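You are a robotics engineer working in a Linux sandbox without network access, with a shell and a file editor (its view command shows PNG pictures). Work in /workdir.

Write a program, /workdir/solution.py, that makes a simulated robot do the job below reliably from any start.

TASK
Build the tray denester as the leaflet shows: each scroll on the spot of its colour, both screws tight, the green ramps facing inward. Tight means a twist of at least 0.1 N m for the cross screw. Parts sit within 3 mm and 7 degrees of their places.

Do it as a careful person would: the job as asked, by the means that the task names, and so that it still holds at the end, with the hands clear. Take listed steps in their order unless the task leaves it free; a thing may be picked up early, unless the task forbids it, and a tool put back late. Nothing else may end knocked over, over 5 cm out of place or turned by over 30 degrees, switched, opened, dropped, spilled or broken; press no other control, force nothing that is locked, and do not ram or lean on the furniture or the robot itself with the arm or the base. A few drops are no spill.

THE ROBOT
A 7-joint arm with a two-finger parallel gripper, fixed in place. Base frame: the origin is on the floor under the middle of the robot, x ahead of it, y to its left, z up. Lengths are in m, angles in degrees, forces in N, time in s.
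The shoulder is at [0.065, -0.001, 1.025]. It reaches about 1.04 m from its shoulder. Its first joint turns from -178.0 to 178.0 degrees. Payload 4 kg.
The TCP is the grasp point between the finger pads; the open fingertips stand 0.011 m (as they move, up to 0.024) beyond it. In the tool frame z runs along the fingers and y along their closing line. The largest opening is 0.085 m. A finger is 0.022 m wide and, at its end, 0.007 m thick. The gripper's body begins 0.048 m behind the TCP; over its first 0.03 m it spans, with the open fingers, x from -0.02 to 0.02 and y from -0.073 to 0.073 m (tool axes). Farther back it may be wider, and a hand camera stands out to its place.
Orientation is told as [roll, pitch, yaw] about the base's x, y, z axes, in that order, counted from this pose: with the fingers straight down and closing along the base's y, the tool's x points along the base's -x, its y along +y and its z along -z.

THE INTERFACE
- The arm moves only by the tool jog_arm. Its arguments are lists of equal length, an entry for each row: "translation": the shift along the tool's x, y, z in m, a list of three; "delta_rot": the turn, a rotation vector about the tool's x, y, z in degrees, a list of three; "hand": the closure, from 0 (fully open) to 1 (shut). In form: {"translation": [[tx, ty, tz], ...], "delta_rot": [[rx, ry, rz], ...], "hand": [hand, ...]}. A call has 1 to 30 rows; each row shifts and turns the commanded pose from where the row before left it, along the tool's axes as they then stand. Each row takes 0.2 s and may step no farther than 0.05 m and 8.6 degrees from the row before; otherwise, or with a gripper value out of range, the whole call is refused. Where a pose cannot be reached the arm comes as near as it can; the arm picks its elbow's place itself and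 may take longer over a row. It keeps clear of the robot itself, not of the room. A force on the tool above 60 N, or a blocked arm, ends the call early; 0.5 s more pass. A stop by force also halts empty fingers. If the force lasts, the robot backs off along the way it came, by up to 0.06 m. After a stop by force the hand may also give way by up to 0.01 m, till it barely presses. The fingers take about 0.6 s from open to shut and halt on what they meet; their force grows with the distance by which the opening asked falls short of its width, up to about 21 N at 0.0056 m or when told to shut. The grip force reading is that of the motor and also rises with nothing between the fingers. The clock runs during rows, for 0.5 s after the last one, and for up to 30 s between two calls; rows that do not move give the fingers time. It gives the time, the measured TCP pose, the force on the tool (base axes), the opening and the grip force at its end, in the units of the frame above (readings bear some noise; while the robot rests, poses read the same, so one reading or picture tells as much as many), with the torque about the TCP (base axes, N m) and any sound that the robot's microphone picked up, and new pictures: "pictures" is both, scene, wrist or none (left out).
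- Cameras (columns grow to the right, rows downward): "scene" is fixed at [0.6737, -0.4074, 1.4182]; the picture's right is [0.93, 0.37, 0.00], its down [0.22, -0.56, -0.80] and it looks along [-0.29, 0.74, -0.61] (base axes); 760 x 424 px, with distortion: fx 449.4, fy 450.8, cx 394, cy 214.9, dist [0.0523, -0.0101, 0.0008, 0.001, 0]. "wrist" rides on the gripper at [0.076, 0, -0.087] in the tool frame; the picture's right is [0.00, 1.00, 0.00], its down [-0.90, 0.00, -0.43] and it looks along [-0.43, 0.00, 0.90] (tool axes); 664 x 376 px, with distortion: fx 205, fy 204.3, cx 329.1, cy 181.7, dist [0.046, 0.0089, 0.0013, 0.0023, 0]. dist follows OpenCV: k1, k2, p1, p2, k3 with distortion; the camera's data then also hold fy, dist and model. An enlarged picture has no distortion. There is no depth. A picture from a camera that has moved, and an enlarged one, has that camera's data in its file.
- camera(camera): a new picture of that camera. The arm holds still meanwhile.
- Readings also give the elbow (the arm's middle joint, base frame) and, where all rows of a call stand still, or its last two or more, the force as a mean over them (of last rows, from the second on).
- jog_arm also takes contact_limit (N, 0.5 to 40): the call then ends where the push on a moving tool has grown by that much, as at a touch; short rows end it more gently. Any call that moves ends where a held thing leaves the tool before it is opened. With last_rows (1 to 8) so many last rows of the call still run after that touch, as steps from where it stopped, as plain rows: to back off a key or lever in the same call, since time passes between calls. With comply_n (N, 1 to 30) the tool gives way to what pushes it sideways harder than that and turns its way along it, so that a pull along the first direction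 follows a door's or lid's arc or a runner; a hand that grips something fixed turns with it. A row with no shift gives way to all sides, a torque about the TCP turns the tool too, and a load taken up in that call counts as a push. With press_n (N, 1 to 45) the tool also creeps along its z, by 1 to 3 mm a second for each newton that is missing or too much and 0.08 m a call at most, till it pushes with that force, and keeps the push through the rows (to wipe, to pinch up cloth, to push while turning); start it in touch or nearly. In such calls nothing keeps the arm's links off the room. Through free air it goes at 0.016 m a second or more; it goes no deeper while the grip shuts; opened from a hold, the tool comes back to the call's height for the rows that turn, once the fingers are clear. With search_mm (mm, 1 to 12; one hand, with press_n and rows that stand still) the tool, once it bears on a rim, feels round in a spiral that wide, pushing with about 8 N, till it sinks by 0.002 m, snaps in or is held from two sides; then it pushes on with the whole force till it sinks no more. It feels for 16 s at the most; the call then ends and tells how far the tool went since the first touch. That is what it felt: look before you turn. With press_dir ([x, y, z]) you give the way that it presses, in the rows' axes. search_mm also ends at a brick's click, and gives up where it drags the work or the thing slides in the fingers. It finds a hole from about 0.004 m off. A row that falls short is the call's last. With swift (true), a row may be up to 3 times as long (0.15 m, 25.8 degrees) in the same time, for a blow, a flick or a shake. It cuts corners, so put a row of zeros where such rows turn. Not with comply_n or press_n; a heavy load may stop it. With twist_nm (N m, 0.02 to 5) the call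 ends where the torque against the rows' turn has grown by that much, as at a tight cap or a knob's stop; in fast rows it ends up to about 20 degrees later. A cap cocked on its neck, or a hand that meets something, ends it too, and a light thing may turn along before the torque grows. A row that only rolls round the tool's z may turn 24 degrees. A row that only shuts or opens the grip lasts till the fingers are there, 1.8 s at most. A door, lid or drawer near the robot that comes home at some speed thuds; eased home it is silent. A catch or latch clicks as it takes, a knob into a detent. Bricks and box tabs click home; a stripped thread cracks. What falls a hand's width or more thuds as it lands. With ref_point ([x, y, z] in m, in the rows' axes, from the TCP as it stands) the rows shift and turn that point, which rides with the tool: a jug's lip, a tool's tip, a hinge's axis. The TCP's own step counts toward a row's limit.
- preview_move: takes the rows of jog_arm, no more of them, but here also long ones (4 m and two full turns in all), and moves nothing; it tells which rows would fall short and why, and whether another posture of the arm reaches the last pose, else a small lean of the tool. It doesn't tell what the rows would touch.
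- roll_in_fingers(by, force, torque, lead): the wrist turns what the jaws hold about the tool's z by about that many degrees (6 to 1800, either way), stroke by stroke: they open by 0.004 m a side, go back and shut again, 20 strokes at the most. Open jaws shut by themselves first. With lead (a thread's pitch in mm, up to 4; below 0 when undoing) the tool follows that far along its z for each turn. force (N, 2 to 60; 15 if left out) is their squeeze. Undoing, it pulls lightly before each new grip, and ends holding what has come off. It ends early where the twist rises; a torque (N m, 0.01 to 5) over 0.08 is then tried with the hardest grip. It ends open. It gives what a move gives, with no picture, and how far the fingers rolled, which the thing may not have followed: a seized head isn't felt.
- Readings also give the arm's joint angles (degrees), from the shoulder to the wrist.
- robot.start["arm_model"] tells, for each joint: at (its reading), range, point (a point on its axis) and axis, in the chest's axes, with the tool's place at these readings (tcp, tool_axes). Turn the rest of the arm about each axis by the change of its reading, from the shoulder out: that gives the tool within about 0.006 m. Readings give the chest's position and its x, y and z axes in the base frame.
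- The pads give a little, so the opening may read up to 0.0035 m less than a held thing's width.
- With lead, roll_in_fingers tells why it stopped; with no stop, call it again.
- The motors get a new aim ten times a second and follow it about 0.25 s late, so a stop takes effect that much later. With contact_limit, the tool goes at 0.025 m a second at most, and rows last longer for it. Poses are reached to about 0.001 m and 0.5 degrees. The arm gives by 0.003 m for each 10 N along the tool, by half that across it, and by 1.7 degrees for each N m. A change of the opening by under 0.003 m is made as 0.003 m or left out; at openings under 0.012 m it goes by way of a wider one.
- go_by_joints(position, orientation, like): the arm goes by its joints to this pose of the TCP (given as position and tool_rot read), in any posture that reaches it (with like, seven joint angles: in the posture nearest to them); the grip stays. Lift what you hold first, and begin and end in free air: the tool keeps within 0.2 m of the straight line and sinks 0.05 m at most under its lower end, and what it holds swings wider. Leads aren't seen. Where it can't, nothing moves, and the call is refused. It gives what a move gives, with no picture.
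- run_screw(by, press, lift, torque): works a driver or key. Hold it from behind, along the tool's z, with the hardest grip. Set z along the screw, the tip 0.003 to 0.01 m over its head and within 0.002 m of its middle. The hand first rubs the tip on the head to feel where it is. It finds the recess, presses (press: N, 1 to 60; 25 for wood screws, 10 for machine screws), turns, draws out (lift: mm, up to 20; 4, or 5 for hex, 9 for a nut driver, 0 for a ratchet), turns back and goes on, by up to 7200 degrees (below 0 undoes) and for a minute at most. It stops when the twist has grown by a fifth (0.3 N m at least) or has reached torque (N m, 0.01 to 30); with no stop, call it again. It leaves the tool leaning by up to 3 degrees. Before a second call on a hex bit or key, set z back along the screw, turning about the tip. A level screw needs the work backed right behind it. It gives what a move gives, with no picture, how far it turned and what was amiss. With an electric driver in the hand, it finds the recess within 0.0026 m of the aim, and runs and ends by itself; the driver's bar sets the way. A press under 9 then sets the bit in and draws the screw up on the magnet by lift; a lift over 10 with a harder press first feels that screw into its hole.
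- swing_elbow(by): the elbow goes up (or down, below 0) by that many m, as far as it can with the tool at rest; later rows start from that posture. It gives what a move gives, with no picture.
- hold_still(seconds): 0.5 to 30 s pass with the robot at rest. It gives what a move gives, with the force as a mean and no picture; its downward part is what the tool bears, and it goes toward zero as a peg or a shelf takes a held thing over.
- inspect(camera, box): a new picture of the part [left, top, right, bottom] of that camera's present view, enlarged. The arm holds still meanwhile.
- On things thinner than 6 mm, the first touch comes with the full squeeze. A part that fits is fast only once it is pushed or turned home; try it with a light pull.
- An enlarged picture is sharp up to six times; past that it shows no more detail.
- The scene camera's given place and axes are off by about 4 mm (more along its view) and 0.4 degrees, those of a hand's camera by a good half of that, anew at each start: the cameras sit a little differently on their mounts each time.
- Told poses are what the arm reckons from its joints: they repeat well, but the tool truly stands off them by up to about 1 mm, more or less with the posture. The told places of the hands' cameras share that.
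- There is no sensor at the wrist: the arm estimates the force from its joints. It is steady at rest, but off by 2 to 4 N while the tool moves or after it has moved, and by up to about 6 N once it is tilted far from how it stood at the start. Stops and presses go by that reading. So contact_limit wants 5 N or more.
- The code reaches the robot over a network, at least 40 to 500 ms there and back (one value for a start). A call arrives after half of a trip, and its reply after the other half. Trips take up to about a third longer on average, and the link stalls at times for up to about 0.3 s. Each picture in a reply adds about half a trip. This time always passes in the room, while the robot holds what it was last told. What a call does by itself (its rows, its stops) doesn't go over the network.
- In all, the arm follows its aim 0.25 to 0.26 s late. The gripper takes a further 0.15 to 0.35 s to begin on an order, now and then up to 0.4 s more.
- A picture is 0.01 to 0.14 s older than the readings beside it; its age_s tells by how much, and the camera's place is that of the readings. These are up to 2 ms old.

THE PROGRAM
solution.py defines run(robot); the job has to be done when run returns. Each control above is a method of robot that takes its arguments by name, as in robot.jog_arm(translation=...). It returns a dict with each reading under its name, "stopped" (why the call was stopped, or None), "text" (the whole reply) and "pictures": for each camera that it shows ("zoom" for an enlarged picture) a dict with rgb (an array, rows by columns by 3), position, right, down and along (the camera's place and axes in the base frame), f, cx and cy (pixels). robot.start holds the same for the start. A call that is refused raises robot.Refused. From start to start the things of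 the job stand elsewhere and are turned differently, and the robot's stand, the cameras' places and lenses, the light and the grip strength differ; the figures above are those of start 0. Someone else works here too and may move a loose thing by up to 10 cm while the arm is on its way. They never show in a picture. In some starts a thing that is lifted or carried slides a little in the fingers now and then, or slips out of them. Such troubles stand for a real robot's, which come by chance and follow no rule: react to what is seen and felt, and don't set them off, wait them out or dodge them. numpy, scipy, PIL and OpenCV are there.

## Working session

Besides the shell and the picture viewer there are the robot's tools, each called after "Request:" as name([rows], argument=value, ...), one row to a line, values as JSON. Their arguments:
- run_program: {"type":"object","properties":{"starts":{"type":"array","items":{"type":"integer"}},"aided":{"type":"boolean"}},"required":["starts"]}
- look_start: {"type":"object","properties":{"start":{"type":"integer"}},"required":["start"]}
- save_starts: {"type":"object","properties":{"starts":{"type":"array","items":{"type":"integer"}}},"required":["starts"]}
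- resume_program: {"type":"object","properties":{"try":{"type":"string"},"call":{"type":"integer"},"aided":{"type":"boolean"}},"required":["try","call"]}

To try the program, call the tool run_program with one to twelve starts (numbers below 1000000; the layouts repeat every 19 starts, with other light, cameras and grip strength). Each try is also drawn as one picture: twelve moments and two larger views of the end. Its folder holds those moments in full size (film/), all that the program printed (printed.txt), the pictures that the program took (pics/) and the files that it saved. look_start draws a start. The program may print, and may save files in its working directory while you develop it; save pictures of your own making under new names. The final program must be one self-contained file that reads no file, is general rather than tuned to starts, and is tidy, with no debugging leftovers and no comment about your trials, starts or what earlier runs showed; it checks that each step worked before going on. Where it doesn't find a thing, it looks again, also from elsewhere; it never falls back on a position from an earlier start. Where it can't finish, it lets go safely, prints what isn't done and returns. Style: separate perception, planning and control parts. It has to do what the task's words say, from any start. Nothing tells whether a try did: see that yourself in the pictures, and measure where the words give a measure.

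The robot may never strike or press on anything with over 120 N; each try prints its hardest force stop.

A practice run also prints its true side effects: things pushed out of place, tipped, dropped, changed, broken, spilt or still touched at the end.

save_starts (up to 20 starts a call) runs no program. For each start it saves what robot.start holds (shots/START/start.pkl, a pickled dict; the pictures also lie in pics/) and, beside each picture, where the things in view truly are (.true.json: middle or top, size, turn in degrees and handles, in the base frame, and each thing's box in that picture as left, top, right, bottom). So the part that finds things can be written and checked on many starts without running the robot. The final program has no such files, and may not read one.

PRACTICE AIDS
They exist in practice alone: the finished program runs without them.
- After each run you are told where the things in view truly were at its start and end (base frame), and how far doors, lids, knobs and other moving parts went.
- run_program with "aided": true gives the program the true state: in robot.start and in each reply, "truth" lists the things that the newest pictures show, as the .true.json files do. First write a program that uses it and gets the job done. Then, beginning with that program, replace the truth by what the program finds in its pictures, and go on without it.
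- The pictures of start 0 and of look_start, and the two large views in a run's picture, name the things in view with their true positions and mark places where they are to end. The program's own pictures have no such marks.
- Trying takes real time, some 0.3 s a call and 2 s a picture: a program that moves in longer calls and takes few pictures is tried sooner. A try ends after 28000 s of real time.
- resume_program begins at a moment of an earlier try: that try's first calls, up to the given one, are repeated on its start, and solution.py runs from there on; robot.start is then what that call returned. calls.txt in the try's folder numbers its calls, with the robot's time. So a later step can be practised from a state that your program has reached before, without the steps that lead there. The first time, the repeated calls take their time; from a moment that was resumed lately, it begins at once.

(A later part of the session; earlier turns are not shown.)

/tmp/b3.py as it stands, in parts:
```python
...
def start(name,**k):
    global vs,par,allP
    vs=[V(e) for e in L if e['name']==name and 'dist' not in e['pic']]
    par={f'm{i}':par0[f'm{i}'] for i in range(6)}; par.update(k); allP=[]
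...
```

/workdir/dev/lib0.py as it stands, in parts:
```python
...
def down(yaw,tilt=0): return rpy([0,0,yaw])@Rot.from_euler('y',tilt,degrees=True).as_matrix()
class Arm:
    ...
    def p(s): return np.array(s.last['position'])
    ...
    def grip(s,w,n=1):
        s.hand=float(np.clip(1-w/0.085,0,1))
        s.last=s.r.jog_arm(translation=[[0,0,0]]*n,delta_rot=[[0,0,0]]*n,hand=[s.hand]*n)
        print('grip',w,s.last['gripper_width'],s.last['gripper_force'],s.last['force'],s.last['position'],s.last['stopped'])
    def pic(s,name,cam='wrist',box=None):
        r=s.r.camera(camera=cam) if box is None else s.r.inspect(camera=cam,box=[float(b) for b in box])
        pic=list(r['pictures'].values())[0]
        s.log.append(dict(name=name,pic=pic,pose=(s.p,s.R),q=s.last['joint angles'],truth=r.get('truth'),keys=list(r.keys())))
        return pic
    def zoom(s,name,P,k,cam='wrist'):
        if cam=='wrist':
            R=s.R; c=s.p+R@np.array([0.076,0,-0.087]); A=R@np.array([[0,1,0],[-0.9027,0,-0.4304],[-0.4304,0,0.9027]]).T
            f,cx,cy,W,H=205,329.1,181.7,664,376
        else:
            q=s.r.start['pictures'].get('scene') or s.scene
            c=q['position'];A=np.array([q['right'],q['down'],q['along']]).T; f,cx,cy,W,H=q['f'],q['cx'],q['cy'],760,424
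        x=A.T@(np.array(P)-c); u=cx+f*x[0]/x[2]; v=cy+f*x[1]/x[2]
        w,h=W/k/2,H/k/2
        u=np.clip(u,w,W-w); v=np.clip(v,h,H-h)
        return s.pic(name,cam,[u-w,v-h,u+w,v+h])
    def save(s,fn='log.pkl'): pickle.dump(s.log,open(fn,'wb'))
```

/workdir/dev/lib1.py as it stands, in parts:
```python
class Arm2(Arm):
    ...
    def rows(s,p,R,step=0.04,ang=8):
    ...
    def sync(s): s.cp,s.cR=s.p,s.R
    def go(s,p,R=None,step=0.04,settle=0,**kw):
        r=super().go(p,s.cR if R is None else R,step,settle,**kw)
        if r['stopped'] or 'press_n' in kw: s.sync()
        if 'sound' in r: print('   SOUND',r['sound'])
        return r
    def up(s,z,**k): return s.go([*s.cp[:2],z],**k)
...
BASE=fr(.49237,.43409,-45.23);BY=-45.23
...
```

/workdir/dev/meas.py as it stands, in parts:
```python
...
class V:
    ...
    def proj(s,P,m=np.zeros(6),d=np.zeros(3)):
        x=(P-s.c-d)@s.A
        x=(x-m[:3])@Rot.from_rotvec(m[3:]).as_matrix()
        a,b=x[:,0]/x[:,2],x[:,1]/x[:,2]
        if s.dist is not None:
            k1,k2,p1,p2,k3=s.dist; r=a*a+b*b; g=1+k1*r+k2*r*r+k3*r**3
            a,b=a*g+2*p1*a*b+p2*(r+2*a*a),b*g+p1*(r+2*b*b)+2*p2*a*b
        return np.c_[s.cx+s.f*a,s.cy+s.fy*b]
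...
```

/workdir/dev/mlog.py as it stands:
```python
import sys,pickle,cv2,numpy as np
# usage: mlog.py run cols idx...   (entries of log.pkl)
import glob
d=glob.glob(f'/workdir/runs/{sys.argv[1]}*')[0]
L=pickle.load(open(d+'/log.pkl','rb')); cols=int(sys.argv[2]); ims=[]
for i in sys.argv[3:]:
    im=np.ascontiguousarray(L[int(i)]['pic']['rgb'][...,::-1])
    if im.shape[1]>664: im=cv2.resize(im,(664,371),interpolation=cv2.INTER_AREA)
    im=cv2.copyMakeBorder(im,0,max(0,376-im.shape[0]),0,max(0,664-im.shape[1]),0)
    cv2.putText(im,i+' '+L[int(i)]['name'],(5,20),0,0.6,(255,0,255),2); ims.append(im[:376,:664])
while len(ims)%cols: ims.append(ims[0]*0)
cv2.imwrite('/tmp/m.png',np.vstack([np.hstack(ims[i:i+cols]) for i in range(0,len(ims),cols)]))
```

View /tmp/m.png

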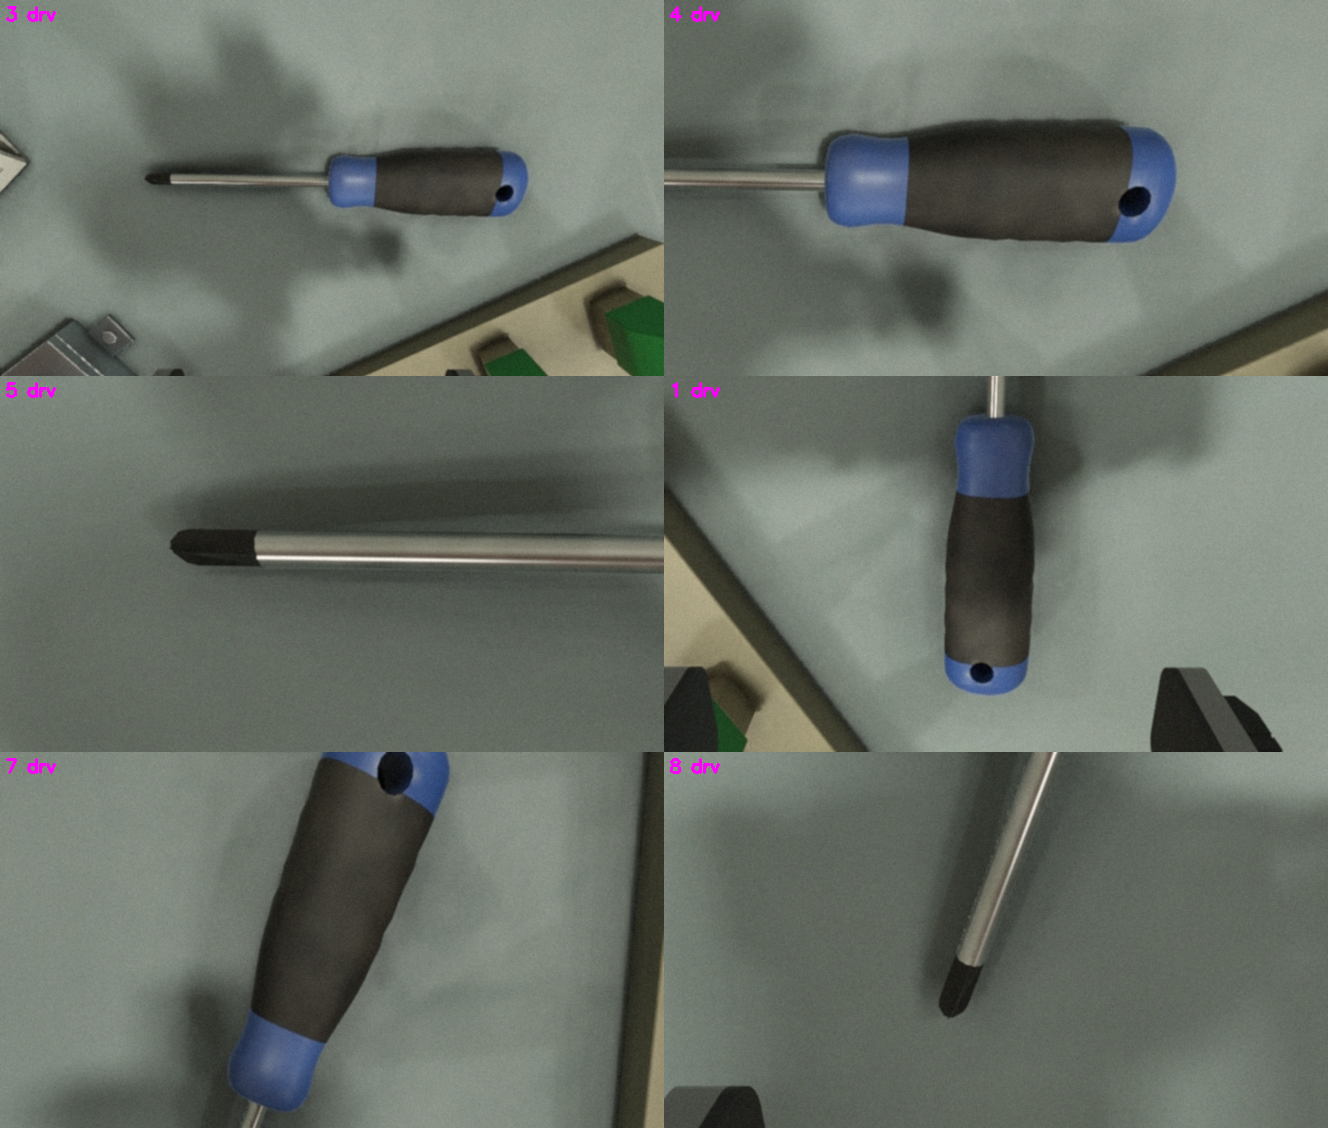

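```bash
cd /workdir; cat > /tmp/c1.py <<'EOF'
import sys; sys.path.insert(0,'/workdir/dev')
from meas import *
import json
X,Y=np.meshgrid(np.arange(0,1.0,.002),np.arange(-.55,.95,.002))
def masks(rgb):
    h,s,v=np.moveaxis(cv2.cvtColor(rgb.astype(np.float32)/255,cv2.COLOR_RGB2HSV),-1,0)
    return dict(b=(h>205)&(h<245)&(s>.45)&(v>.12),y=(h>36)&(h<64)&(s>.55)&(v>.2),k=(v<.22)&(s<.45))
def top(v,m,z):
    uv=v.proj(np.c_[X.ravel(),Y.ravel(),np.full(X.size,z)]).astype(np.float32).reshape(*X.shape,2)
    return cv2.remap(m.astype(np.float32),uv[...,0],uv[...,1],cv2.INTER_LINEAR)
def samp(im,x,y): return cv2.remap(im,((X+x-0)/.002).astype(np.float32),((Y+y+.55)/.002).astype(np.float32),cv2.INTER_LINEAR)
for s in range(19):
    d=pickle.load(open(f'/workdir/shots/{s}/start.pkl','rb')); v=V({'pic':d['pictures']['scene']}); m=masks(v.rgb)
    b,y=[cv2.GaussianBlur(top(v,m[k],.77),(0,0),5) for k in 'by']
    best=(0,)
    for yaw in range(-110,0,2):
        c,sn=np.cos(np.radians(yaw)),np.sin(np.radians(yaw))
        sc=sum(np.sqrt(samp(b if i==j else y,c*i*.04-sn*j*.067,sn*i*.04+c*j*.067)) for i in(-1,1) for j in(-1,1))
        k=sc.argmax()
        if sc.flat[k]>best[0]: best=(sc.flat[k],X.flat[k],Y.flat[k],yaw)
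    _,bx,by,yaw=best; c,sn=np.cos(np.radians(yaw)),np.sin(np.radians(yaw))
    W=lambda u,n:np.array([bx+c*u-sn*n,by+sn*u+c*n]); rad=lambda p:np.hypot(p[0]-.06,p[1])
    b=cv2.GaussianBlur(top(v,m['b'],.757),(0,0),4); k_=cv2.GaussianBlur(top(v,m['k'],.757),(0,0),4); bd=(0,)
    for a in range(0,360,3):
        c2,s2=np.cos(np.radians(a)),np.sin(np.radians(a))
        sc=sum(np.sqrt(samp(im,c2*t,s2*t)) for im,t in((b,-.042),(k_,-.015),(k_,.01),(b,.04)))*(((X-bx)*c+(Y-by)*sn)>.12)*(np.hypot(X-bx,Y-by)<.5)
        k=sc.argmax()
        if sc.flat[k]>bd[0]: bd=(sc.flat[k],X.flat[k],Y.flat[k],a)
    T=json.load(open(f'/workdir/shots/{s}/pics/000_scene.true.json'))['things']
    loc=lambda p:np.round([((p[0]-bx)*c+(p[1]-by)*sn)*1000,(-(p[0]-bx)*sn+(p[1]-by)*c)*1000]).astype(int).tolist()
    F=[t for t in T if t['name']=='top frame'][0]; G=[t['centre'] for t in T if t['name']=='end guide']; Rd=[t['centre'] for t in T if t['name']=='guide rod']
    print(s,f'base {bx:.3f} {by:.3f} {yaw} sc {best[0]:.1f} | r screw {rad(W(0,.064)):.3f} bush {max(rad(W(.08,.054)),rad(W(-.08,.054))):.3f} near {rad(W(0,-.064)):.3f} | frame {loc(F["centre"])} {F["yaw"]-yaw:.0f} r {rad(F["centre"]):.3f} | handle {loc(bd[1:3])} {bd[3]%180-180-yaw} r {rad(bd[1:3]):.3f} sc {bd[0]:.1f} | guides',[loc(g) for g in G],f'{max([rad(g) for g in G] or [0]):.3f} rods {max([rad(g) for g in Rd]or[0]):.3f}')
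EOF
python3 /tmp/c1.py
```

```text
0 base 0.492 0.420 -44 sc 3.4 | r screw 0.666 bush 0.664 near 0.539 | frame [-306, 69] -9 r 0.730 | handle [333, 32] -34 r 0.726 sc 2.4 | guides [[315, -84], [384, -92]] 0.650 rods 0.663
1 base 0.658 0.060 -90 sc 3.2 | r screw 0.665 bush 0.667 near 0.537 | frame [-311, 95] -15 r 0.786 | handle [210, 38] 24 r 0.653 sc 2.0 | guides [[374, -61], [444, -57]] 0.663 rods 0.709
2 base 0.462 0.400 -46 sc 3.4 | r screw 0.631 bush 0.627 near 0.503 | frame [-263, 53] -4 r 0.677 | handle [340, 72] -29 r 0.720 sc 2.8 | guides [[314, -95], [384, -93]] 0.605 rods 0.640
3 base 0.426 0.282 -46 sc 3.3 | r screw 0.526 bush 0.530 near 0.398 | frame [-327, 92] 29 r 0.616 | handle [281, 26] 7 r 0.588 sc 2.6 | guides [[317, -69], [385, -82]] 0.577 rods 0.514
4 base 0.418 0.360 -44 sc 3.4 | r screw 0.572 bush 0.568 near 0.444 | frame [-255, 74] 0 r 0.632 | handle [307, 94] -10 r 0.679 sc 2.7 | guides [[332, -79], [401, -94]] 0.581 rods 0.609
5 base 0.482 0.286 -46 sc 3.4 | r screw 0.573 bush 0.581 near 0.447 | frame [-245, 56] 5 r 0.580 | handle [310, 54] -5 r 0.683 sc 3.1 | guides [[347, -63], [416, -70]] 0.664 rods 0.547
6 base 0.426 0.426 -46 sc 3.4 | r screw 0.625 bush 0.627 near 0.498 | frame [-329, 55] 29 r 0.723 | handle [260, 88] -11 r 0.680 sc 3.2 | guides [[304, -60], [374, -63]] 0.591 rods 0.643
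7 base 0.458 0.332 -42 sc 2.8 | r screw 0.582 bush 0.587 near 0.455 | frame [-308, 104] 15 r 0.660 | handle [300, 31] -18 r 0.660 sc 3.1 | guides [[368, -84], [438, -94]] 0.662 rods 0.543
8 base 0.554 0.364 -46 sc 2.8 | r screw 0.677 bush 0.682 near 0.550 | frame [-312, 55] 11 r 0.703 | handle [375, 89] 22 r 0.833 sc 2.4 | guides [[351, -68], [421, -59]] 0.744 rods 0.585
9 base 0.452 0.320 -46 sc 3.4 | r screw 0.570 bush 0.571 near 0.442 | frame [-305, 148] -30 r 0.703 | handle [321, 113] -20 r 0.716 sc 2.9 | guides [[350, -77], [420, -73]] 0.632 rods 0.558
10 base 0.460 0.324 -44 sc 3.3 | r screw 0.578 bush 0.583 near 0.451 | frame [-316, 73] -24 r 0.636 | handle [352, 76] -22 r 0.719 sc 2.4 | guides [[371, -78], [441, -88]] 0.658 rods 0.567
11 base 0.526 0.410 -44 sc 3.4 | r screw 0.684 bush 0.685 near 0.557 | frame [-241, 190] 30 r 0.830 | handle [362, 2] 2 r 0.745 sc 2.7 | guides [[352, -76], [421, -82]] 0.714 rods 0.649
12 base 0.418 0.442 -44 sc 3.4 | r screw 0.633 bush 0.634 near 0.505 | frame [-256, 120] -2 r 0.751 | handle [302, 53] -4 r 0.669 sc 3.0 | guides [[372, -61], [442, -57]] 0.643 rods 0.670
13 base 0.490 0.370 -44 sc 3.3 | r screw 0.631 bush 0.633 near 0.504 | frame [-261, 105] 0 r 0.702 | handle [322, 0] -7 r 0.678 sc 2.7 | guides [[331, -101], [401, -108]] 0.643 rods 0.603
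14 base 0.432 0.416 -46 sc 3.3 | r screw 0.622 bush 0.622 near 0.494 | frame [-327, 74] 8 r 0.729 | handle [323, -11] 4 r 0.614 sc 2.8 | guides [[347, -83], [417, -81]] 0.606 rods 0.663
15 base 0.502 0.432 -46 sc 3.4 | r screw 0.682 bush 0.677 near 0.554 | frame [-310, 71] 3 r 0.757 | handle [303, 46] 4 r 0.729 sc 3.2 | guides [[321, -64], [392, -72]] 0.670 rods 0.689
16 base 0.454 0.460 -46 sc 3.0 | r screw 0.669 bush 0.671 near 0.542 | frame [-302, 121] 18 r 0.808 | handle [336, 40] -20 r 0.701 sc 1.7 | guides [[347, -67], [417, -71]] 0.643 rods 0.697
17 base 0.486 0.364 -44 sc 3.4 | r screw 0.624 bush 0.626 near 0.497 | frame [-273, 155] 29 r 0.746 | handle [387, -10] -4 r 0.704 sc 2.6 | guides [[353, -95], [422, -101]] 0.659 rods 0.623
18 base 0.482 0.432 -46 sc 3.3 | r screw 0.668 bush 0.665 near 0.540 | frame [-315, 100] -10 r 0.778 | handle [358, 97] 4 r 0.779 sc 3.2 | guides [[354, -48], [422, -34]] 0.699 rods 0.686
```

```bash
cd /workdir; cat >> dev/lib1.py <<'EOF'
def show(a,r):
    a.last=r; a.sync(); print({k:v for k,v in r.items() if k not in('text','truth','pictures','elbow','chest position','chest axes','arm_model')})
def path(a,poses,**kw):
    T=[];D=[]
    for p,R in poses:
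        t,d=a.rows(np.array(p),R); T+=t; D+=d
    for i in range(0,len(T),30):
        a.last=a.r.jog_arm(translation=T[i:i+30],delta_rot=D[i:i+30],hand=[a.hand]*len(T[i:i+30]),**kw)
    print('path err',np.round((a.p-a.cp)*1000,1),a.last['force'],a.last['wrist_torque'],a.last['gripper_width'],a.last['stopped'],a.last['joint angles'])
def inhand(a):
    for t in a.log[-1]['truth'] or []:
        if 'driver' in t['name']: print('   ',t, np.round(a.R.T@(np.array(t['centre'])-a.p)*1000,1), np.round(a.R.T@(np.array(t['handles'][0])-a.p)*1000,1) if 'handles' in t else '')
EOF
cat dev/lib0.py dev/lib1.py > solution.py; cat >> solution.py <<'EOF'
def run(robot):
    a=Arm2(robot); a.hand=1-.018/.085
    a.up(.92)
    show(a,robot.go_by_joints(position=[.6,.25,.93],orientation=[0,0,-80],like=[25,40,0,60,0,80,75]))
    a.grip(.05)
    C=np.array([.75,.273,.755]); d=np.array([np.cos(np.radians(100)),np.sin(np.radians(100)),0])
    G=C-d*.064
    R=Rot.from_rotvec(-d*np.radians(6)).as_matrix()@down(-80); print(R)
    g=np.array([0,0,.008])
    P=G-R@g
    a.go(P-R[:,2]*.06,R); a.go(P,step=.01,contact_limit=10); a.pic('pre'); inhand(a)
    a.grip(0); a.pic('grip'); inhand(a)
    a.up(.81,step=.01); a.up(.92); a.pic('lift'); inhand(a)
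    # driver from +x to +z: shaft against the slot at the -u end
    def pose(hand,drv,L=.150):
        E=BASE(-68+3,0,.785); u=BASE(1000,0,0)-BASE(0,0,0)
        dv=-u*np.sin(np.radians(drv))+np.array([0,0,-1])*np.cos(np.radians(drv))
        R=down(BY,hand)
        return E-dv*L-R@g,R
    p,R=pose(-60,30); print(R)
    a.go([.55,.35,.97],down(BY)); a.go(p+[0,0,.07]+(BASE(15,0,0)-BASE(0,0,0)),R); a.zoom('mid',BASE(0,0,.87),2.5,'scene'); inhand(a)
    a.go(p,step=.01)
    for k in range(3):
        path(a,[pose(-60+60*t,30-30*t) for t in (np.arange(1,8)/7+k)/3]); a.zoom('mid',BASE(0,0,.87),2.5,'scene'); inhand(a)
    a.up(a.cp[2]+.04); a.zoom('held',a.p+[0,0,-.08],2.5); inhand(a)
    a.save()
EOF
sed -i "s/q=s.r.start\['pictures'\].get('scene') or s.scene/q=dict(position=np.array([0.6737,-0.4074,1.4182]),right=[0.9307,0.3658,0],down=[0.2218,-0.5644,-0.7952],along=[-0.2909,0.7401,-0.6064],f=449.4,cx=394,cy=214.9)/" dev/lib0.py solution.py
```

```text
(no output)
```

Request:
resume_program(try="008_start0", call=180, aided=true)

```text
start 0: the program ran to its end; ended at 547 s after 23 calls; force stops 0; side effects: denester driver is still touched; picture: runs/011_start0/film.png
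truly, at the start (base frame, m): blue scroll middle [0.107, 0.606, 0.784], turned -45.0 degrees; blue scroll middle [0.248, 0.467, 0.784], turned -45.0 degrees; yellow scroll middle [0.154, 0.56, 0.784], turned -45.0 degrees; yellow scroll middle [0.201, 0.513, 0.784], turned -45.0 degrees; guide rod middle [0.156, 0.656, 0.813], turned -45.0 degrees; guide rod middle [0.203, 0.61, 0.813], turned -45.0 degrees; guide rod middle [0.25, 0.563, 0.813], turned -45.0 degrees; guide rod middle [0.297, 0.517, 0.813], turned -45.0 degrees; bearing bar middle [0.547, 0.17, 0.772], turned -51.0 degrees; end guide middle [0.66, 0.141, 0.795], turned -51.0 degrees; bearing bar middle [0.634, 0.063, 0.772], turned -51.0 degrees; end guide middle [0.704, 0.087, 0.795], turned -51.0 degrees; top frame middle [0.32, 0.682, 0.757], turned -53.0 degrees; cross screw middle [0.581, 0.238, 0.771], turned -51.0 degrees; cross screw middle [0.616, 0.196, 0.771], turned -51.0 degrees; parts board middle [0.202, 0.561, 0.75], turned -45.0 degrees
truly, at the end (base frame, m): blue scroll middle [0.418, 0.417, 0.794], turned -45.0 degrees; blue scroll middle [0.565, 0.451, 0.794], turned -45.0 degrees; yellow scroll middle [0.475, 0.361, 0.794], turned -45.0 degrees; yellow scroll middle [0.509, 0.508, 0.794], turned -45.0 degrees; guide rod middle [0.156, 0.656, 0.813], turned -45.0 degrees; guide rod middle [0.203, 0.61, 0.813], turned -45.0 degrees; guide rod middle [0.25, 0.563, 0.813], turned -45.0 degrees; guide rod middle [0.297, 0.517, 0.813], turned -45.0 degrees; bearing bar middle [0.538, 0.48, 0.81], turned -45.0 degrees; end guide middle [0.66, 0.141, 0.795], turned -51.0 degrees; bearing bar middle [0.447, 0.389, 0.81], turned -43.0 degrees; end guide middle [0.704, 0.087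, 0.795], turned -51.0 degrees; top frame middle [0.32, 0.682, 0.757], turned -53.0 degrees; cross screw middle [0.446, 0.39, 0.809], turned 138.0 degrees; cross screw middle [0.616, 0.196, 0.771], turned -51.0 degrees; cross screwdriver middle [0.438, 0.488, 0.912], turned -44.0 degrees
.8, 90.7, 82.5] t 527.9
    {'name': 'cross screwdriver', 'centre': [0.751, 0.274, 0.91], 'size': [0.204, 0.034, 0.031], 'yaw': 99.0, 'tilt': 0, 'foot_top_z': [0.894, 0.925], 'handles': [[0.76, 0.218, 0.909]]} [64.   1.4  9.6] [ 7.3  0.3 10.5]
[[-0.35213129  0.70993958  0.60990929]
 [ 0.35496979  0.70426258 -0.61482572]
 [-0.8660254   0.         -0.5       ]]
go [0.55 0.35 0.97] err [0.1 0.1 0.4] rot [-0.14  0.    0.23] F [1.9, 2.3, 0.0] T [-0.43, 0.13, -0.15] None [31.0, 44.5, -10.6, 54.6, 7.6, 81.5, 95.3] t 530.7
go [0.5051 0.4213 0.9889] err [ 0.1 -0.2  0.7] rot [-0.04 -0.25 -0.11] F [-0.9, 0.1, -0.9] T [0.17, 0.08, -0.07] None [71.5, 59.8, 12.3, 47.9, 45.3, 95.9, 66.7] t 533.1
    {'name': 'cross screwdriver', 'centre': [0.49, 0.438, 0.928], 'size': [0.204, 0.034, 0.031], 'yaw': 133.0, 'tilt': 60, 'foot_top_z': [0.832, 1.025], 'handles': [[0.509, 0.417, 0.977]]} [64.7  0.9 10.9] [ 8.2 -0.2 11.1]
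go [0.4945 0.4319 0.9189] err [ 0.1  0.3 -0.4] rot [ 0.07 -0.07 -0.1 ] F [-1.7, 0.1, 1.4] T [0.29, 0.19, 0.19] None [72.4, 65.2, 11.5, 49.1, 44.1, 92.8, 60.6] t 536.2
path err [ 0.1 -0.5 -0.3] [1.8, -2.9, -0.1] [0.1, -0.13, 0.0] 0.0317 None [65.9, 56.1, 3.6, 50.5, 34.6, 88.4, 65.8]
    {'name': 'cross screwdriver', 'centre': [0.465, 0.461, 0.865], 'size': [0.204, 0.034, 0.031], 'yaw': 134.0, 'tilt': 69, 'foot_top_z': [0.763, 0.966], 'handles': [[0.48, 0.446, 0.917]]} [58.3 -0.  38.3] [ 8.6 -0.1 12.1]
path err [-0.2 -0.2  0.6] [1.7, 0.4, -0.6] [-0.28, -0.11, -0.09] 0.0317 None [56.6, 50.1, -4.8, 51.7, 23.1, 84.1, 71.6]
    {'name': 'cross screwdriver', 'centre': [0.452, 0.475, 0.87], 'size': [0.204, 0.034, 0.031], 'yaw': 133.0, 'tilt': 80, 'foot_top_z': [0.766, 0.973], 'handles': [[0.459, 0.468, 0.925]]} [39.   0.4 61.1] [10.9  0.5 12.8]
path err [-0.6  0.2  0.3] [3.5, 0.0, -0.8] [-0.23, 0.27, -0.11] 0.0317 None [45.4, 48.0, -13.7, 53.3, 10.0, 79.8, 78.4]
    {'name': 'cross screwdriver', 'centre': [0.438, 0.489, 0.872], 'size': [0.204, 0.034, 0.031], 'yaw': -42.0, 'tilt': 92, 'foot_top_z': [0.77, 0.975], 'handles': [[0.437, 0.49, 0.929]]} [11.4  0.7 71.4] [13.1  0.5 14.4]
go [0.4466 0.4802 0.983 ] err [ 0.  -0.1 -0.2] rot [-0.14  0.28  0.03] F [-0.3, 1.5, -0.4] T [-0.19, -0.16, -0.03] None [45.9, 47.2, -13.8, 47.5, 10.0, 86.5, 78.8] t 546.1
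    {'name': 'cross screwdriver', 'centre': [0.438, 0.488, 0.912], 'size': [0.204, 0.034, 0.031], 'yaw': -44.0, 'tilt': 92, 'foot_top_z': [0.809, 1.014], 'handles': [[0.437, 0.489, 0.968]]} [11.5 -0.2 70.8] [13.1 -0.5 14.8]
```

```bash
cd /workdir; head -c 2200 runs/011_start0/printed.txt | tail -c 1500; python3 dev/mlog.py 011 2 1 2 3 4 6 7
```

```text
.5  0.9] rot [0.14 0.33 0.1 ] F [1.2, 2.3, -0.6] T [-0.49, 0.23, -0.25] None [15.8, 66.6, -4.1, 34.7, 4.5, 73.1, 81.7] t 516.7
go [0.7603 0.2098 0.763 ] err [-0.4  0.5  0.8] rot [0.16 0.23 0.1 ] F [1.4, 2.0, 2.1] T [-0.31, 0.16, -0.09] None [15.8, 71.4, -4.1, 35.1, 4.8, 67.9, 81.6] t 520.7
    {'name': 'cross screwdriver', 'centre': [0.75, 0.273, 0.755], 'size': [0.204, 0.034, 0.031], 'yaw': 100.0, 'tilt': 0, 'foot_top_z': [0.74, 0.771], 'handles': [[0.76, 0.218, 0.755]]} [63.4  0.3  9.1] [7.5 0.5 8.9]
grip 0 0.0328 20.6 [1.2, 1.6, 4.2] [0.7595, 0.2101, 0.7655] None
    {'name': 'cross screwdriver', 'centre': [0.75, 0.274, 0.755], 'size': [0.204, 0.034, 0.031], 'yaw': 99.0, 'tilt': 0, 'foot_top_z': [0.74, 0.771], 'handles': [[0.759, 0.218, 0.755]]} [64.6  0.7 10.6] [ 7.9 -0.2 10.5]
go [0.7603 0.2098 0.81  ] err [-0.9  0.4 -0.1] rot [-0.02  0.1   0.1 ] F [0.6, 2.0, -0.6] T [-0.37, -0.01, -0.14] None [15.9, 68.3, -4.2, 33.4, 4.9, 72.5, 81.6] t 525.7
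go [0.7603 0.2098 0.92  ] err [-0.4  0.8 -0.6] rot [-0.   0.   0.1] F [0.8, 1.9, 0.4] T [-0.48, -0.01, -0.04] None [16.4, 66.9, -4.3, 16.5, 4.8, 90.7, 82.5] t 527.9
    {'name': 'cross screwdriver', 'centre': [0.751, 0.274, 0.91], 'size': [0.204, 0.034, 0.031], 'yaw': 99.0, 'tilt': 0, 'foot_top_z': [0.894, 0.925], 'handles': [[0.76, 0.218, 0.909]]} [64.   1.4  9.6] [ 7.3  0.3 10.5]
[[-0.35213129  0.70993958  0.60990929]
 [ 0.35496979  0.70426258 -0.61482572]
 [-0.8660254   0.         -0.5       ]]
go [0.55 0.35 0.97] err [0.1 0.1 0.
```

View /tmp/m.png

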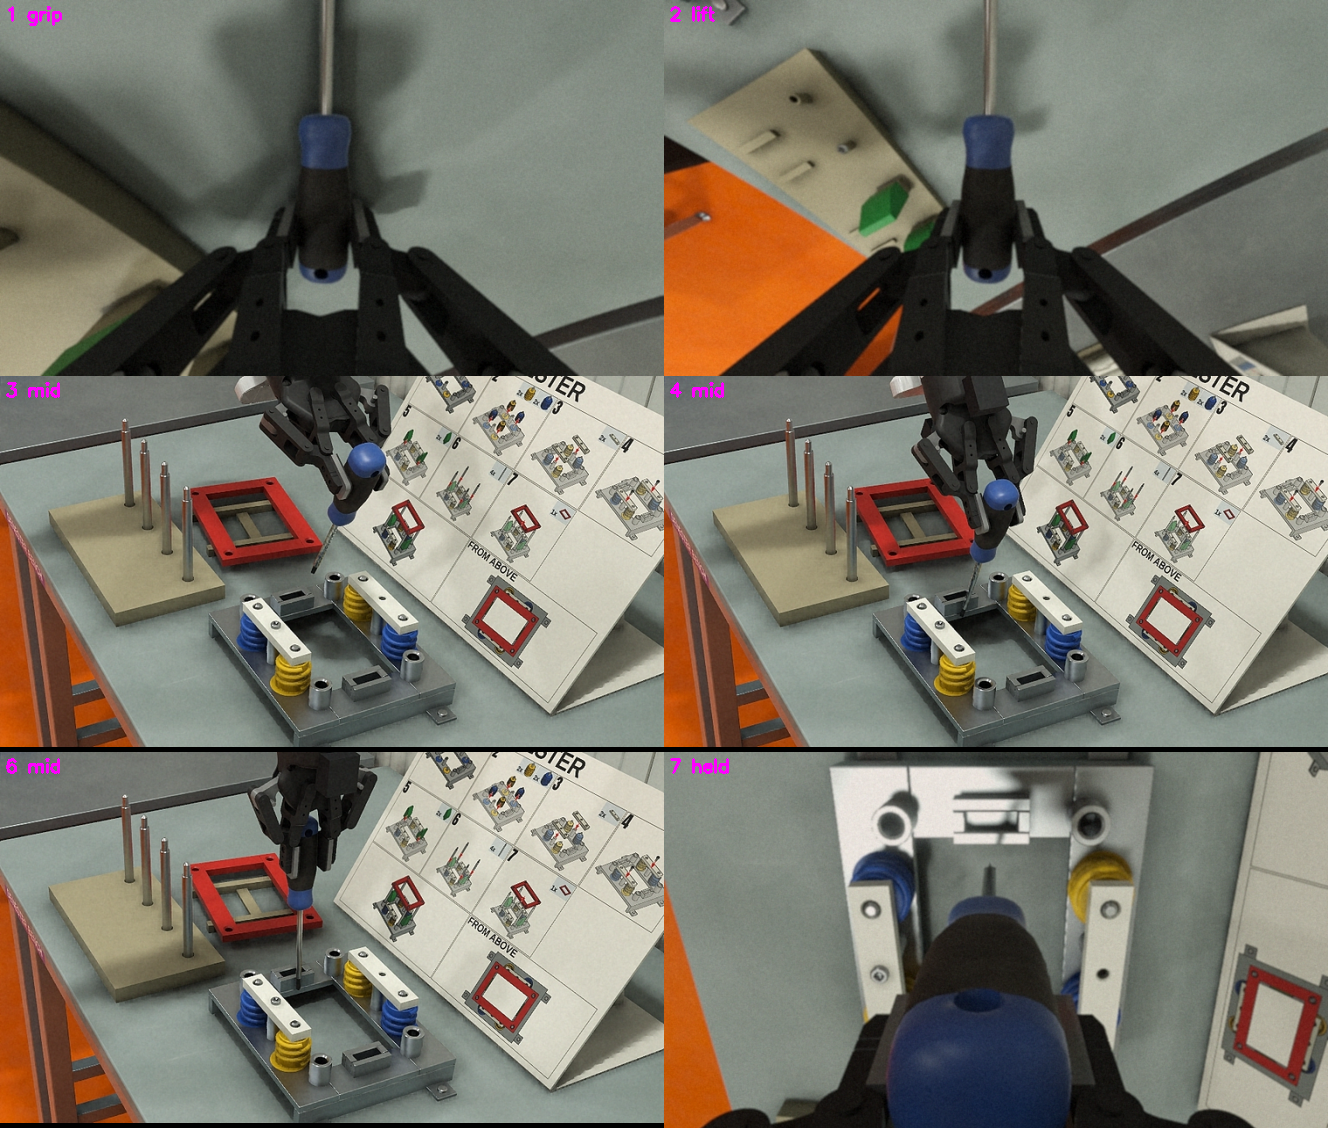

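```bash
cd /workdir; ls; ls runs; cat dev/lib0.py; cat dev/lib1.py; tail -n 60 solution.py; tail -n 5 runs/011_start0/calls.txt
```

```text
dev
pics
runs
shots
solution.py
start0
002_start0
003_start0
004_start0
005_start0
006_start0
007_start0
008_start0
009_start0
010_start0
011_start0
import numpy as np, pickle
from scipy.spatial.transform import Rotation as Rot
R0=np.diag([-1.,1.,-1.])
def rpy(r): return Rot.from_euler('xyz',r,degrees=True).as_matrix()@R0
def down(yaw,tilt=0): return rpy([0,0,yaw])@Rot.from_euler('y',tilt,degrees=True).as_matrix()
class Arm:
    def __init__(s,robot):
        s.r=robot; s.last=robot.start; s.hand=1-min(1,robot.start['gripper_width']/0.085); s.log=[]
    @property
    def p(s): return np.array(s.last['position'])
    @property
    def R(s): return rpy(s.last['tool_rot'])
    def rows(s,p,R,step=0.04,ang=8):
        p0,Rs=s.p,s.R
        rv=Rot.from_matrix(Rs.T@R).as_rotvec()
        n=max(1,int(np.ceil(max(np.linalg.norm(p-p0)/step,np.degrees(np.linalg.norm(rv))/ang))))
        T=[];D=[]
        for i in range(n):
            Ri=Rs@Rot.from_rotvec(rv*i/n).as_matrix()
            T.append((Ri.T@(p-p0)/n).tolist()); D.append(np.degrees(rv/n).tolist())
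        return T,D
    def go(s,p,R=None,step=0.04,settle=1,**kw):
        p=np.array(p,float)
        if R is None: R=s.R
        T,D=s.rows(p,R,step)
        T+=[[0,0,0]]*settle; D+=[[0,0,0]]*settle
        for i in range(0,len(T),30):
            s.last=s.r.jog_arm(translation=T[i:i+30],delta_rot=D[i:i+30],hand=[s.hand]*len(T[i:i+30]),**kw)
        print('go',np.round(p,4),'err',np.round((s.p-p)*1000,1),'rot',np.round(np.degrees(Rot.from_matrix(s.R@R.T).as_rotvec()),2),'F',s.last['force'],'T',s.last['wrist_torque'],s.last['stopped'],s.last['joint angles'],'t',s.last['time'])
        return s.last
    def grip(s,w,n=1):
        s.hand=float(np.clip(1-w/0.085,0,1))
        s.last=s.r.jog_arm(translation=[[0,0,0]]*n,delta_rot=[[0,0,0]]*n,hand=[s.hand]*n)
        print('grip',w,s.last['gripper_width'],s.last['gripper_force'],s.last['force'],s.last['position'],s.last['stopped'])
    def pic(s,name,cam='wrist',box=None):
        r=s.r.camera(camera=cam) if box is None else s.r.inspect(camera=cam,box=[float(b) for b in box])
        pic=list(r['pictures'].values())[0]
        s.log.append(dict(name=name,pic=pic,pose=(s.p,s.R),q=s.last['joint angles'],truth=r.get('truth'),keys=list(r.keys())))
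        return pic
    def zoom(s,name,P,k,cam='wrist'):
        if cam=='wrist':
            R=s.R; c=s.p+R@np.array([0.076,0,-0.087]); A=R@np.array([[0,1,0],[-0.9027,0,-0.4304],[-0.4304,0,0.9027]]).T
            f,cx,cy,W,H=205,329.1,181.7,664,376
        else:
            q=dict(position=np.array([0.6737,-0.4074,1.4182]),right=[0.9307,0.3658,0],down=[0.2218,-0.5644,-0.7952],along=[-0.2909,0.7401,-0.6064],f=449.4,cx=394,cy=214.9)
            c=q['position'];A=np.array([q['right'],q['down'],q['along']]).T; f,cx,cy,W,H=q['f'],q['cx'],q['cy'],760,424
        x=A.T@(np.array(P)-c); u=cx+f*x[0]/x[2]; v=cy+f*x[1]/x[2]
        w,h=W/k/2,H/k/2
        u=np.clip(u,w,W-w); v=np.clip(v,h,H-h)
        return s.pic(name,cam,[u-w,v-h,u+w,v+h])
    def save(s,fn='log.pkl'): pickle.dump(s.log,open(fn,'wb'))
class Arm2(Arm):
    def __init__(s,robot):
        super().__init__(robot); s.cp,s.cR=s.p,s.R
    def rows(s,p,R,step=0.04,ang=8):
        p0,Rs=s.cp,s.cR
        rv=Rot.from_matrix(Rs.T@R).as_rotvec()
        n=max(1,int(np.ceil(max(np.linalg.norm(p-p0)/step,np.degrees(np.linalg.norm(rv))/ang))))
        T=[];D=[]
        for i in range(n):
            Ri=Rs@Rot.from_rotvec(rv*i/n).as_matrix()
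            T.append((Ri.T@(p-p0)/n).tolist()); D.append(np.degrees(rv/n).tolist())
        s.cp,s.cR=p,R
        return T,D
    def sync(s): s.cp,s.cR=s.p,s.R
    def go(s,p,R=None,step=0.04,settle=0,**kw):
        r=super().go(p,s.cR if R is None else R,step,settle,**kw)
        if r['stopped'] or 'press_n' in kw: s.sync()
        if 'sound' in r: print('   SOUND',r['sound'])
        return r
    def up(s,z,**k): return s.go([*s.cp[:2],z],**k)
    def tp(s,name):
        for t in s.log[-1]['truth'] or []:
            if name in t['name']: print('    ',t['name'],t['centre'],t['yaw'],t['tilt'],t['size'])
def fr(x,y,yaw):
    c,sn=np.cos(np.radians(yaw)),np.sin(np.radians(yaw))
    return lambda u,n,z:np.array([x+(c*u-sn*n)/1000,y+(sn*u+c*n)/1000,z])
BASE=fr(.49237,.43409,-45.23);BY=-45.23
A=fr(.20257,.56065,-44.89);AY=-44.89
B=fr(.61754-.00063+.0006,.13769+.00078+.0005,-51.17);YB=-51.17
def pick(a,name,P,yaw,w,zs,close=0.0):
    a.go([P[0],P[1],zs],down(yaw)); a.grip(w); a.go(P+[0,0,.03]); a.go(P,step=.01,contact_limit=10); a.zoom(name+'_pre',a.p+[0,0,-.02],3)
    a.grip(close); a.up(P[2]+.03,step=.006); a.up(zs); a.zoom(name+'_held',a.p+[0,0,-.03],3); a.tp(name)
def put(a,name,P,yaw,w,zs,h=.025,lim=12):
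    a.go([P[0],P[1],zs],down(yaw)); a.go(P+[0,0,h]);a.zoom(name+'_over',a.p+[0,0,-.03],3); a.go(P-[0,0,.004],step=.003,contact_limit=lim)
    print('   SEAT',np.round((a.p-P)*1000,1)); a.zoom(name+'_in',a.p+[0,0,-.03],3)
    if w is None: return
    a.grip(w); a.up(P[2]+.04,step=.01); a.up(zs);a.pic(name+'_done'); a.tp(name)
def show(a,r):
    a.last=r; a.sync(); print({k:v for k,v in r.items() if k not in('text','truth','pictures','elbow','chest position','chest axes','arm_model')})
def path(a,poses,**kw):
    T=[];D=[]
    for p,R in poses:
        t,d=a.rows(np.array(p),R); T+=t; D+=d
    for i in range(0,len(T),30):
        a.last=a.r.jog_arm(translation=T[i:i+30],delta_rot=D[i:i+30],hand=[a.hand]*len(T[i:i+30]),**kw)
    print('path err',np.round((a.p-a.cp)*1000,1),a.last['force'],a.last['wrist_torque'],a.last['gripper_width'],a.last['stopped'],a.last['joint angles'])
def inhand(a):
    for t in a.log[-1]['truth'] or []:
        if 'driver' in t['name']: print('   ',t, np.round(a.R.T@(np.array(t['centre'])-a.p)*1000,1), np.round(a.R.T@(np.array(t['handles'][0])-a.p)*1000,1) if 'handles' in t else '')
        r=super().go(p,s.cR if R is None else R,step,settle,**kw)
        if r['stopped'] or 'press_n' in kw: s.sync()
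        if 'sound' in r: print('   SOUND',r['sound'])
        return r
    def up(s,z,**k): return s.go([*s.cp[:2],z],**k)
    def tp(s,name):
        for t in s.log[-1]['truth'] or []:
            if name in t['name']: print('    ',t['name'],t['centre'],t['yaw'],t['tilt'],t['size'])
def fr(x,y,yaw):
    c,sn=np.cos(np.radians(yaw)),np.sin(np.radians(yaw))
    return lambda u,n,z:np.array([x+(c*u-sn*n)/1000,y+(sn*u+c*n)/1000,z])
BASE=fr(.49237,.43409,-45.23);BY=-45.23
A=fr(.20257,.56065,-44.89);AY=-44.89
B=fr(.61754-.00063+.0006,.13769+.00078+.0005,-51.17);YB=-51.17
def pick(a,name,P,yaw,w,zs,close=0.0):
    a.go([P[0],P[1],zs],down(yaw)); a.grip(w); a.go(P+[0,0,.03]); a.go(P,step=.01,contact_limit=10); a.zoom(name+'_pre',a.p+[0,0,-.02],3)
    a.grip(close); a.up(P[2]+.03,step=.006); a.up(zs); a.zoom(name+'_held',a.p+[0,0,-.03],3); a.tp(name)
def put(a,name,P,yaw,w,zs,h=.025,lim=12):
    a.go([P[0],P[1],zs],down(yaw)); a.go(P+[0,0,h]);a.zoom(name+'_over',a.p+[0,0,-.03],3); a.go(P-[0,0,.004],step=.003,contact_limit=lim)
    print('   SEAT',np.round((a.p-P)*1000,1)); a.zoom(name+'_in',a.p+[0,0,-.03],3)
    if w is None: return
    a.grip(w); a.up(P[2]+.04,step=.01); a.up(zs);a.pic(name+'_done'); a.tp(name)
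def show(a,r):
    a.last=r; a.sync(); print({k:v for k,v in r.items() if k not in('text','truth','pictures','elbow','chest position','chest axes','arm_model')})
def path(a,poses,**kw):
    T=[];D=[]
    for p,R in poses:
        t,d=a.rows(np.array(p),R); T+=t; D+=d
    for i in range(0,len(T),30):
        a.last=a.r.jog_arm(translation=T[i:i+30],delta_rot=D[i:i+30],hand=[a.hand]*len(T[i:i+30]),**kw)
    print('path err',np.round((a.p-a.cp)*1000,1),a.last['force'],a.last['wrist_torque'],a.last['gripper_width'],a.last['stopped'],a.last['joint angles'])
def inhand(a):
    for t in a.log[-1]['truth'] or []:
        if 'driver' in t['name']: print('   ',t, np.round(a.R.T@(np.array(t['centre'])-a.p)*1000,1), np.round(a.R.T@(np.array(t['handles'][0])-a.p)*1000,1) if 'handles' in t else '')
def run(robot):
    a=Arm2(robot); a.hand=1-.018/.085
    a.up(.92)
    show(a,robot.go_by_joints(position=[.6,.25,.93],orientation=[0,0,-80],like=[25,40,0,60,0,80,75]))
    a.grip(.05)
    C=np.array([.75,.273,.755]); d=np.array([np.cos(np.radians(100)),np.sin(np.radians(100)),0])
    G=C-d*.064
    R=Rot.from_rotvec(-d*np.radians(6)).as_matrix()@down(-80); print(R)
    g=np.array([0,0,.008])
    P=G-R@g
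    a.go(P-R[:,2]*.06,R); a.go(P,step=.01,contact_limit=10); a.pic('pre'); inhand(a)
    a.grip(0); a.pic('grip'); inhand(a)
    a.up(.81,step=.01); a.up(.92); a.pic('lift'); inhand(a)
    # driver from +x to +z: shaft against the slot at the -u end
    def pose(hand,drv,L=.150):
        E=BASE(-68+3,0,.785); u=BASE(1000,0,0)-BASE(0,0,0)
        dv=-u*np.sin(np.radians(drv))+np.array([0,0,-1])*np.cos(np.radians(drv))
        R=down(BY,hand)
        return E-dv*L-R@g,R
    p,R=pose(-60,30); print(R)
    a.go([.55,.35,.97],down(BY)); a.go(p+[0,0,.07]+(BASE(15,0,0)-BASE(0,0,0)),R); a.zoom('mid',BASE(0,0,.87),2.5,'scene'); inhand(a)
    a.go(p,step=.01)
    for k in range(3):
        path(a,[pose(-60+60*t,30-30*t) for t in (np.arange(1,8)/7+k)/3]); a.zoom('mid',BASE(0,0,.87),2.5,'scene'); inhand(a)
    a.up(a.cp[2]+.04); a.zoom('held',a.p+[0,0,-.08],2.5); inhand(a)
    a.save()
199 541.7 s inspect
200 544.2 s jog_arm
201 544.5 s inspect
202 546.1 s jog_arm
203 546.5 s inspect
```

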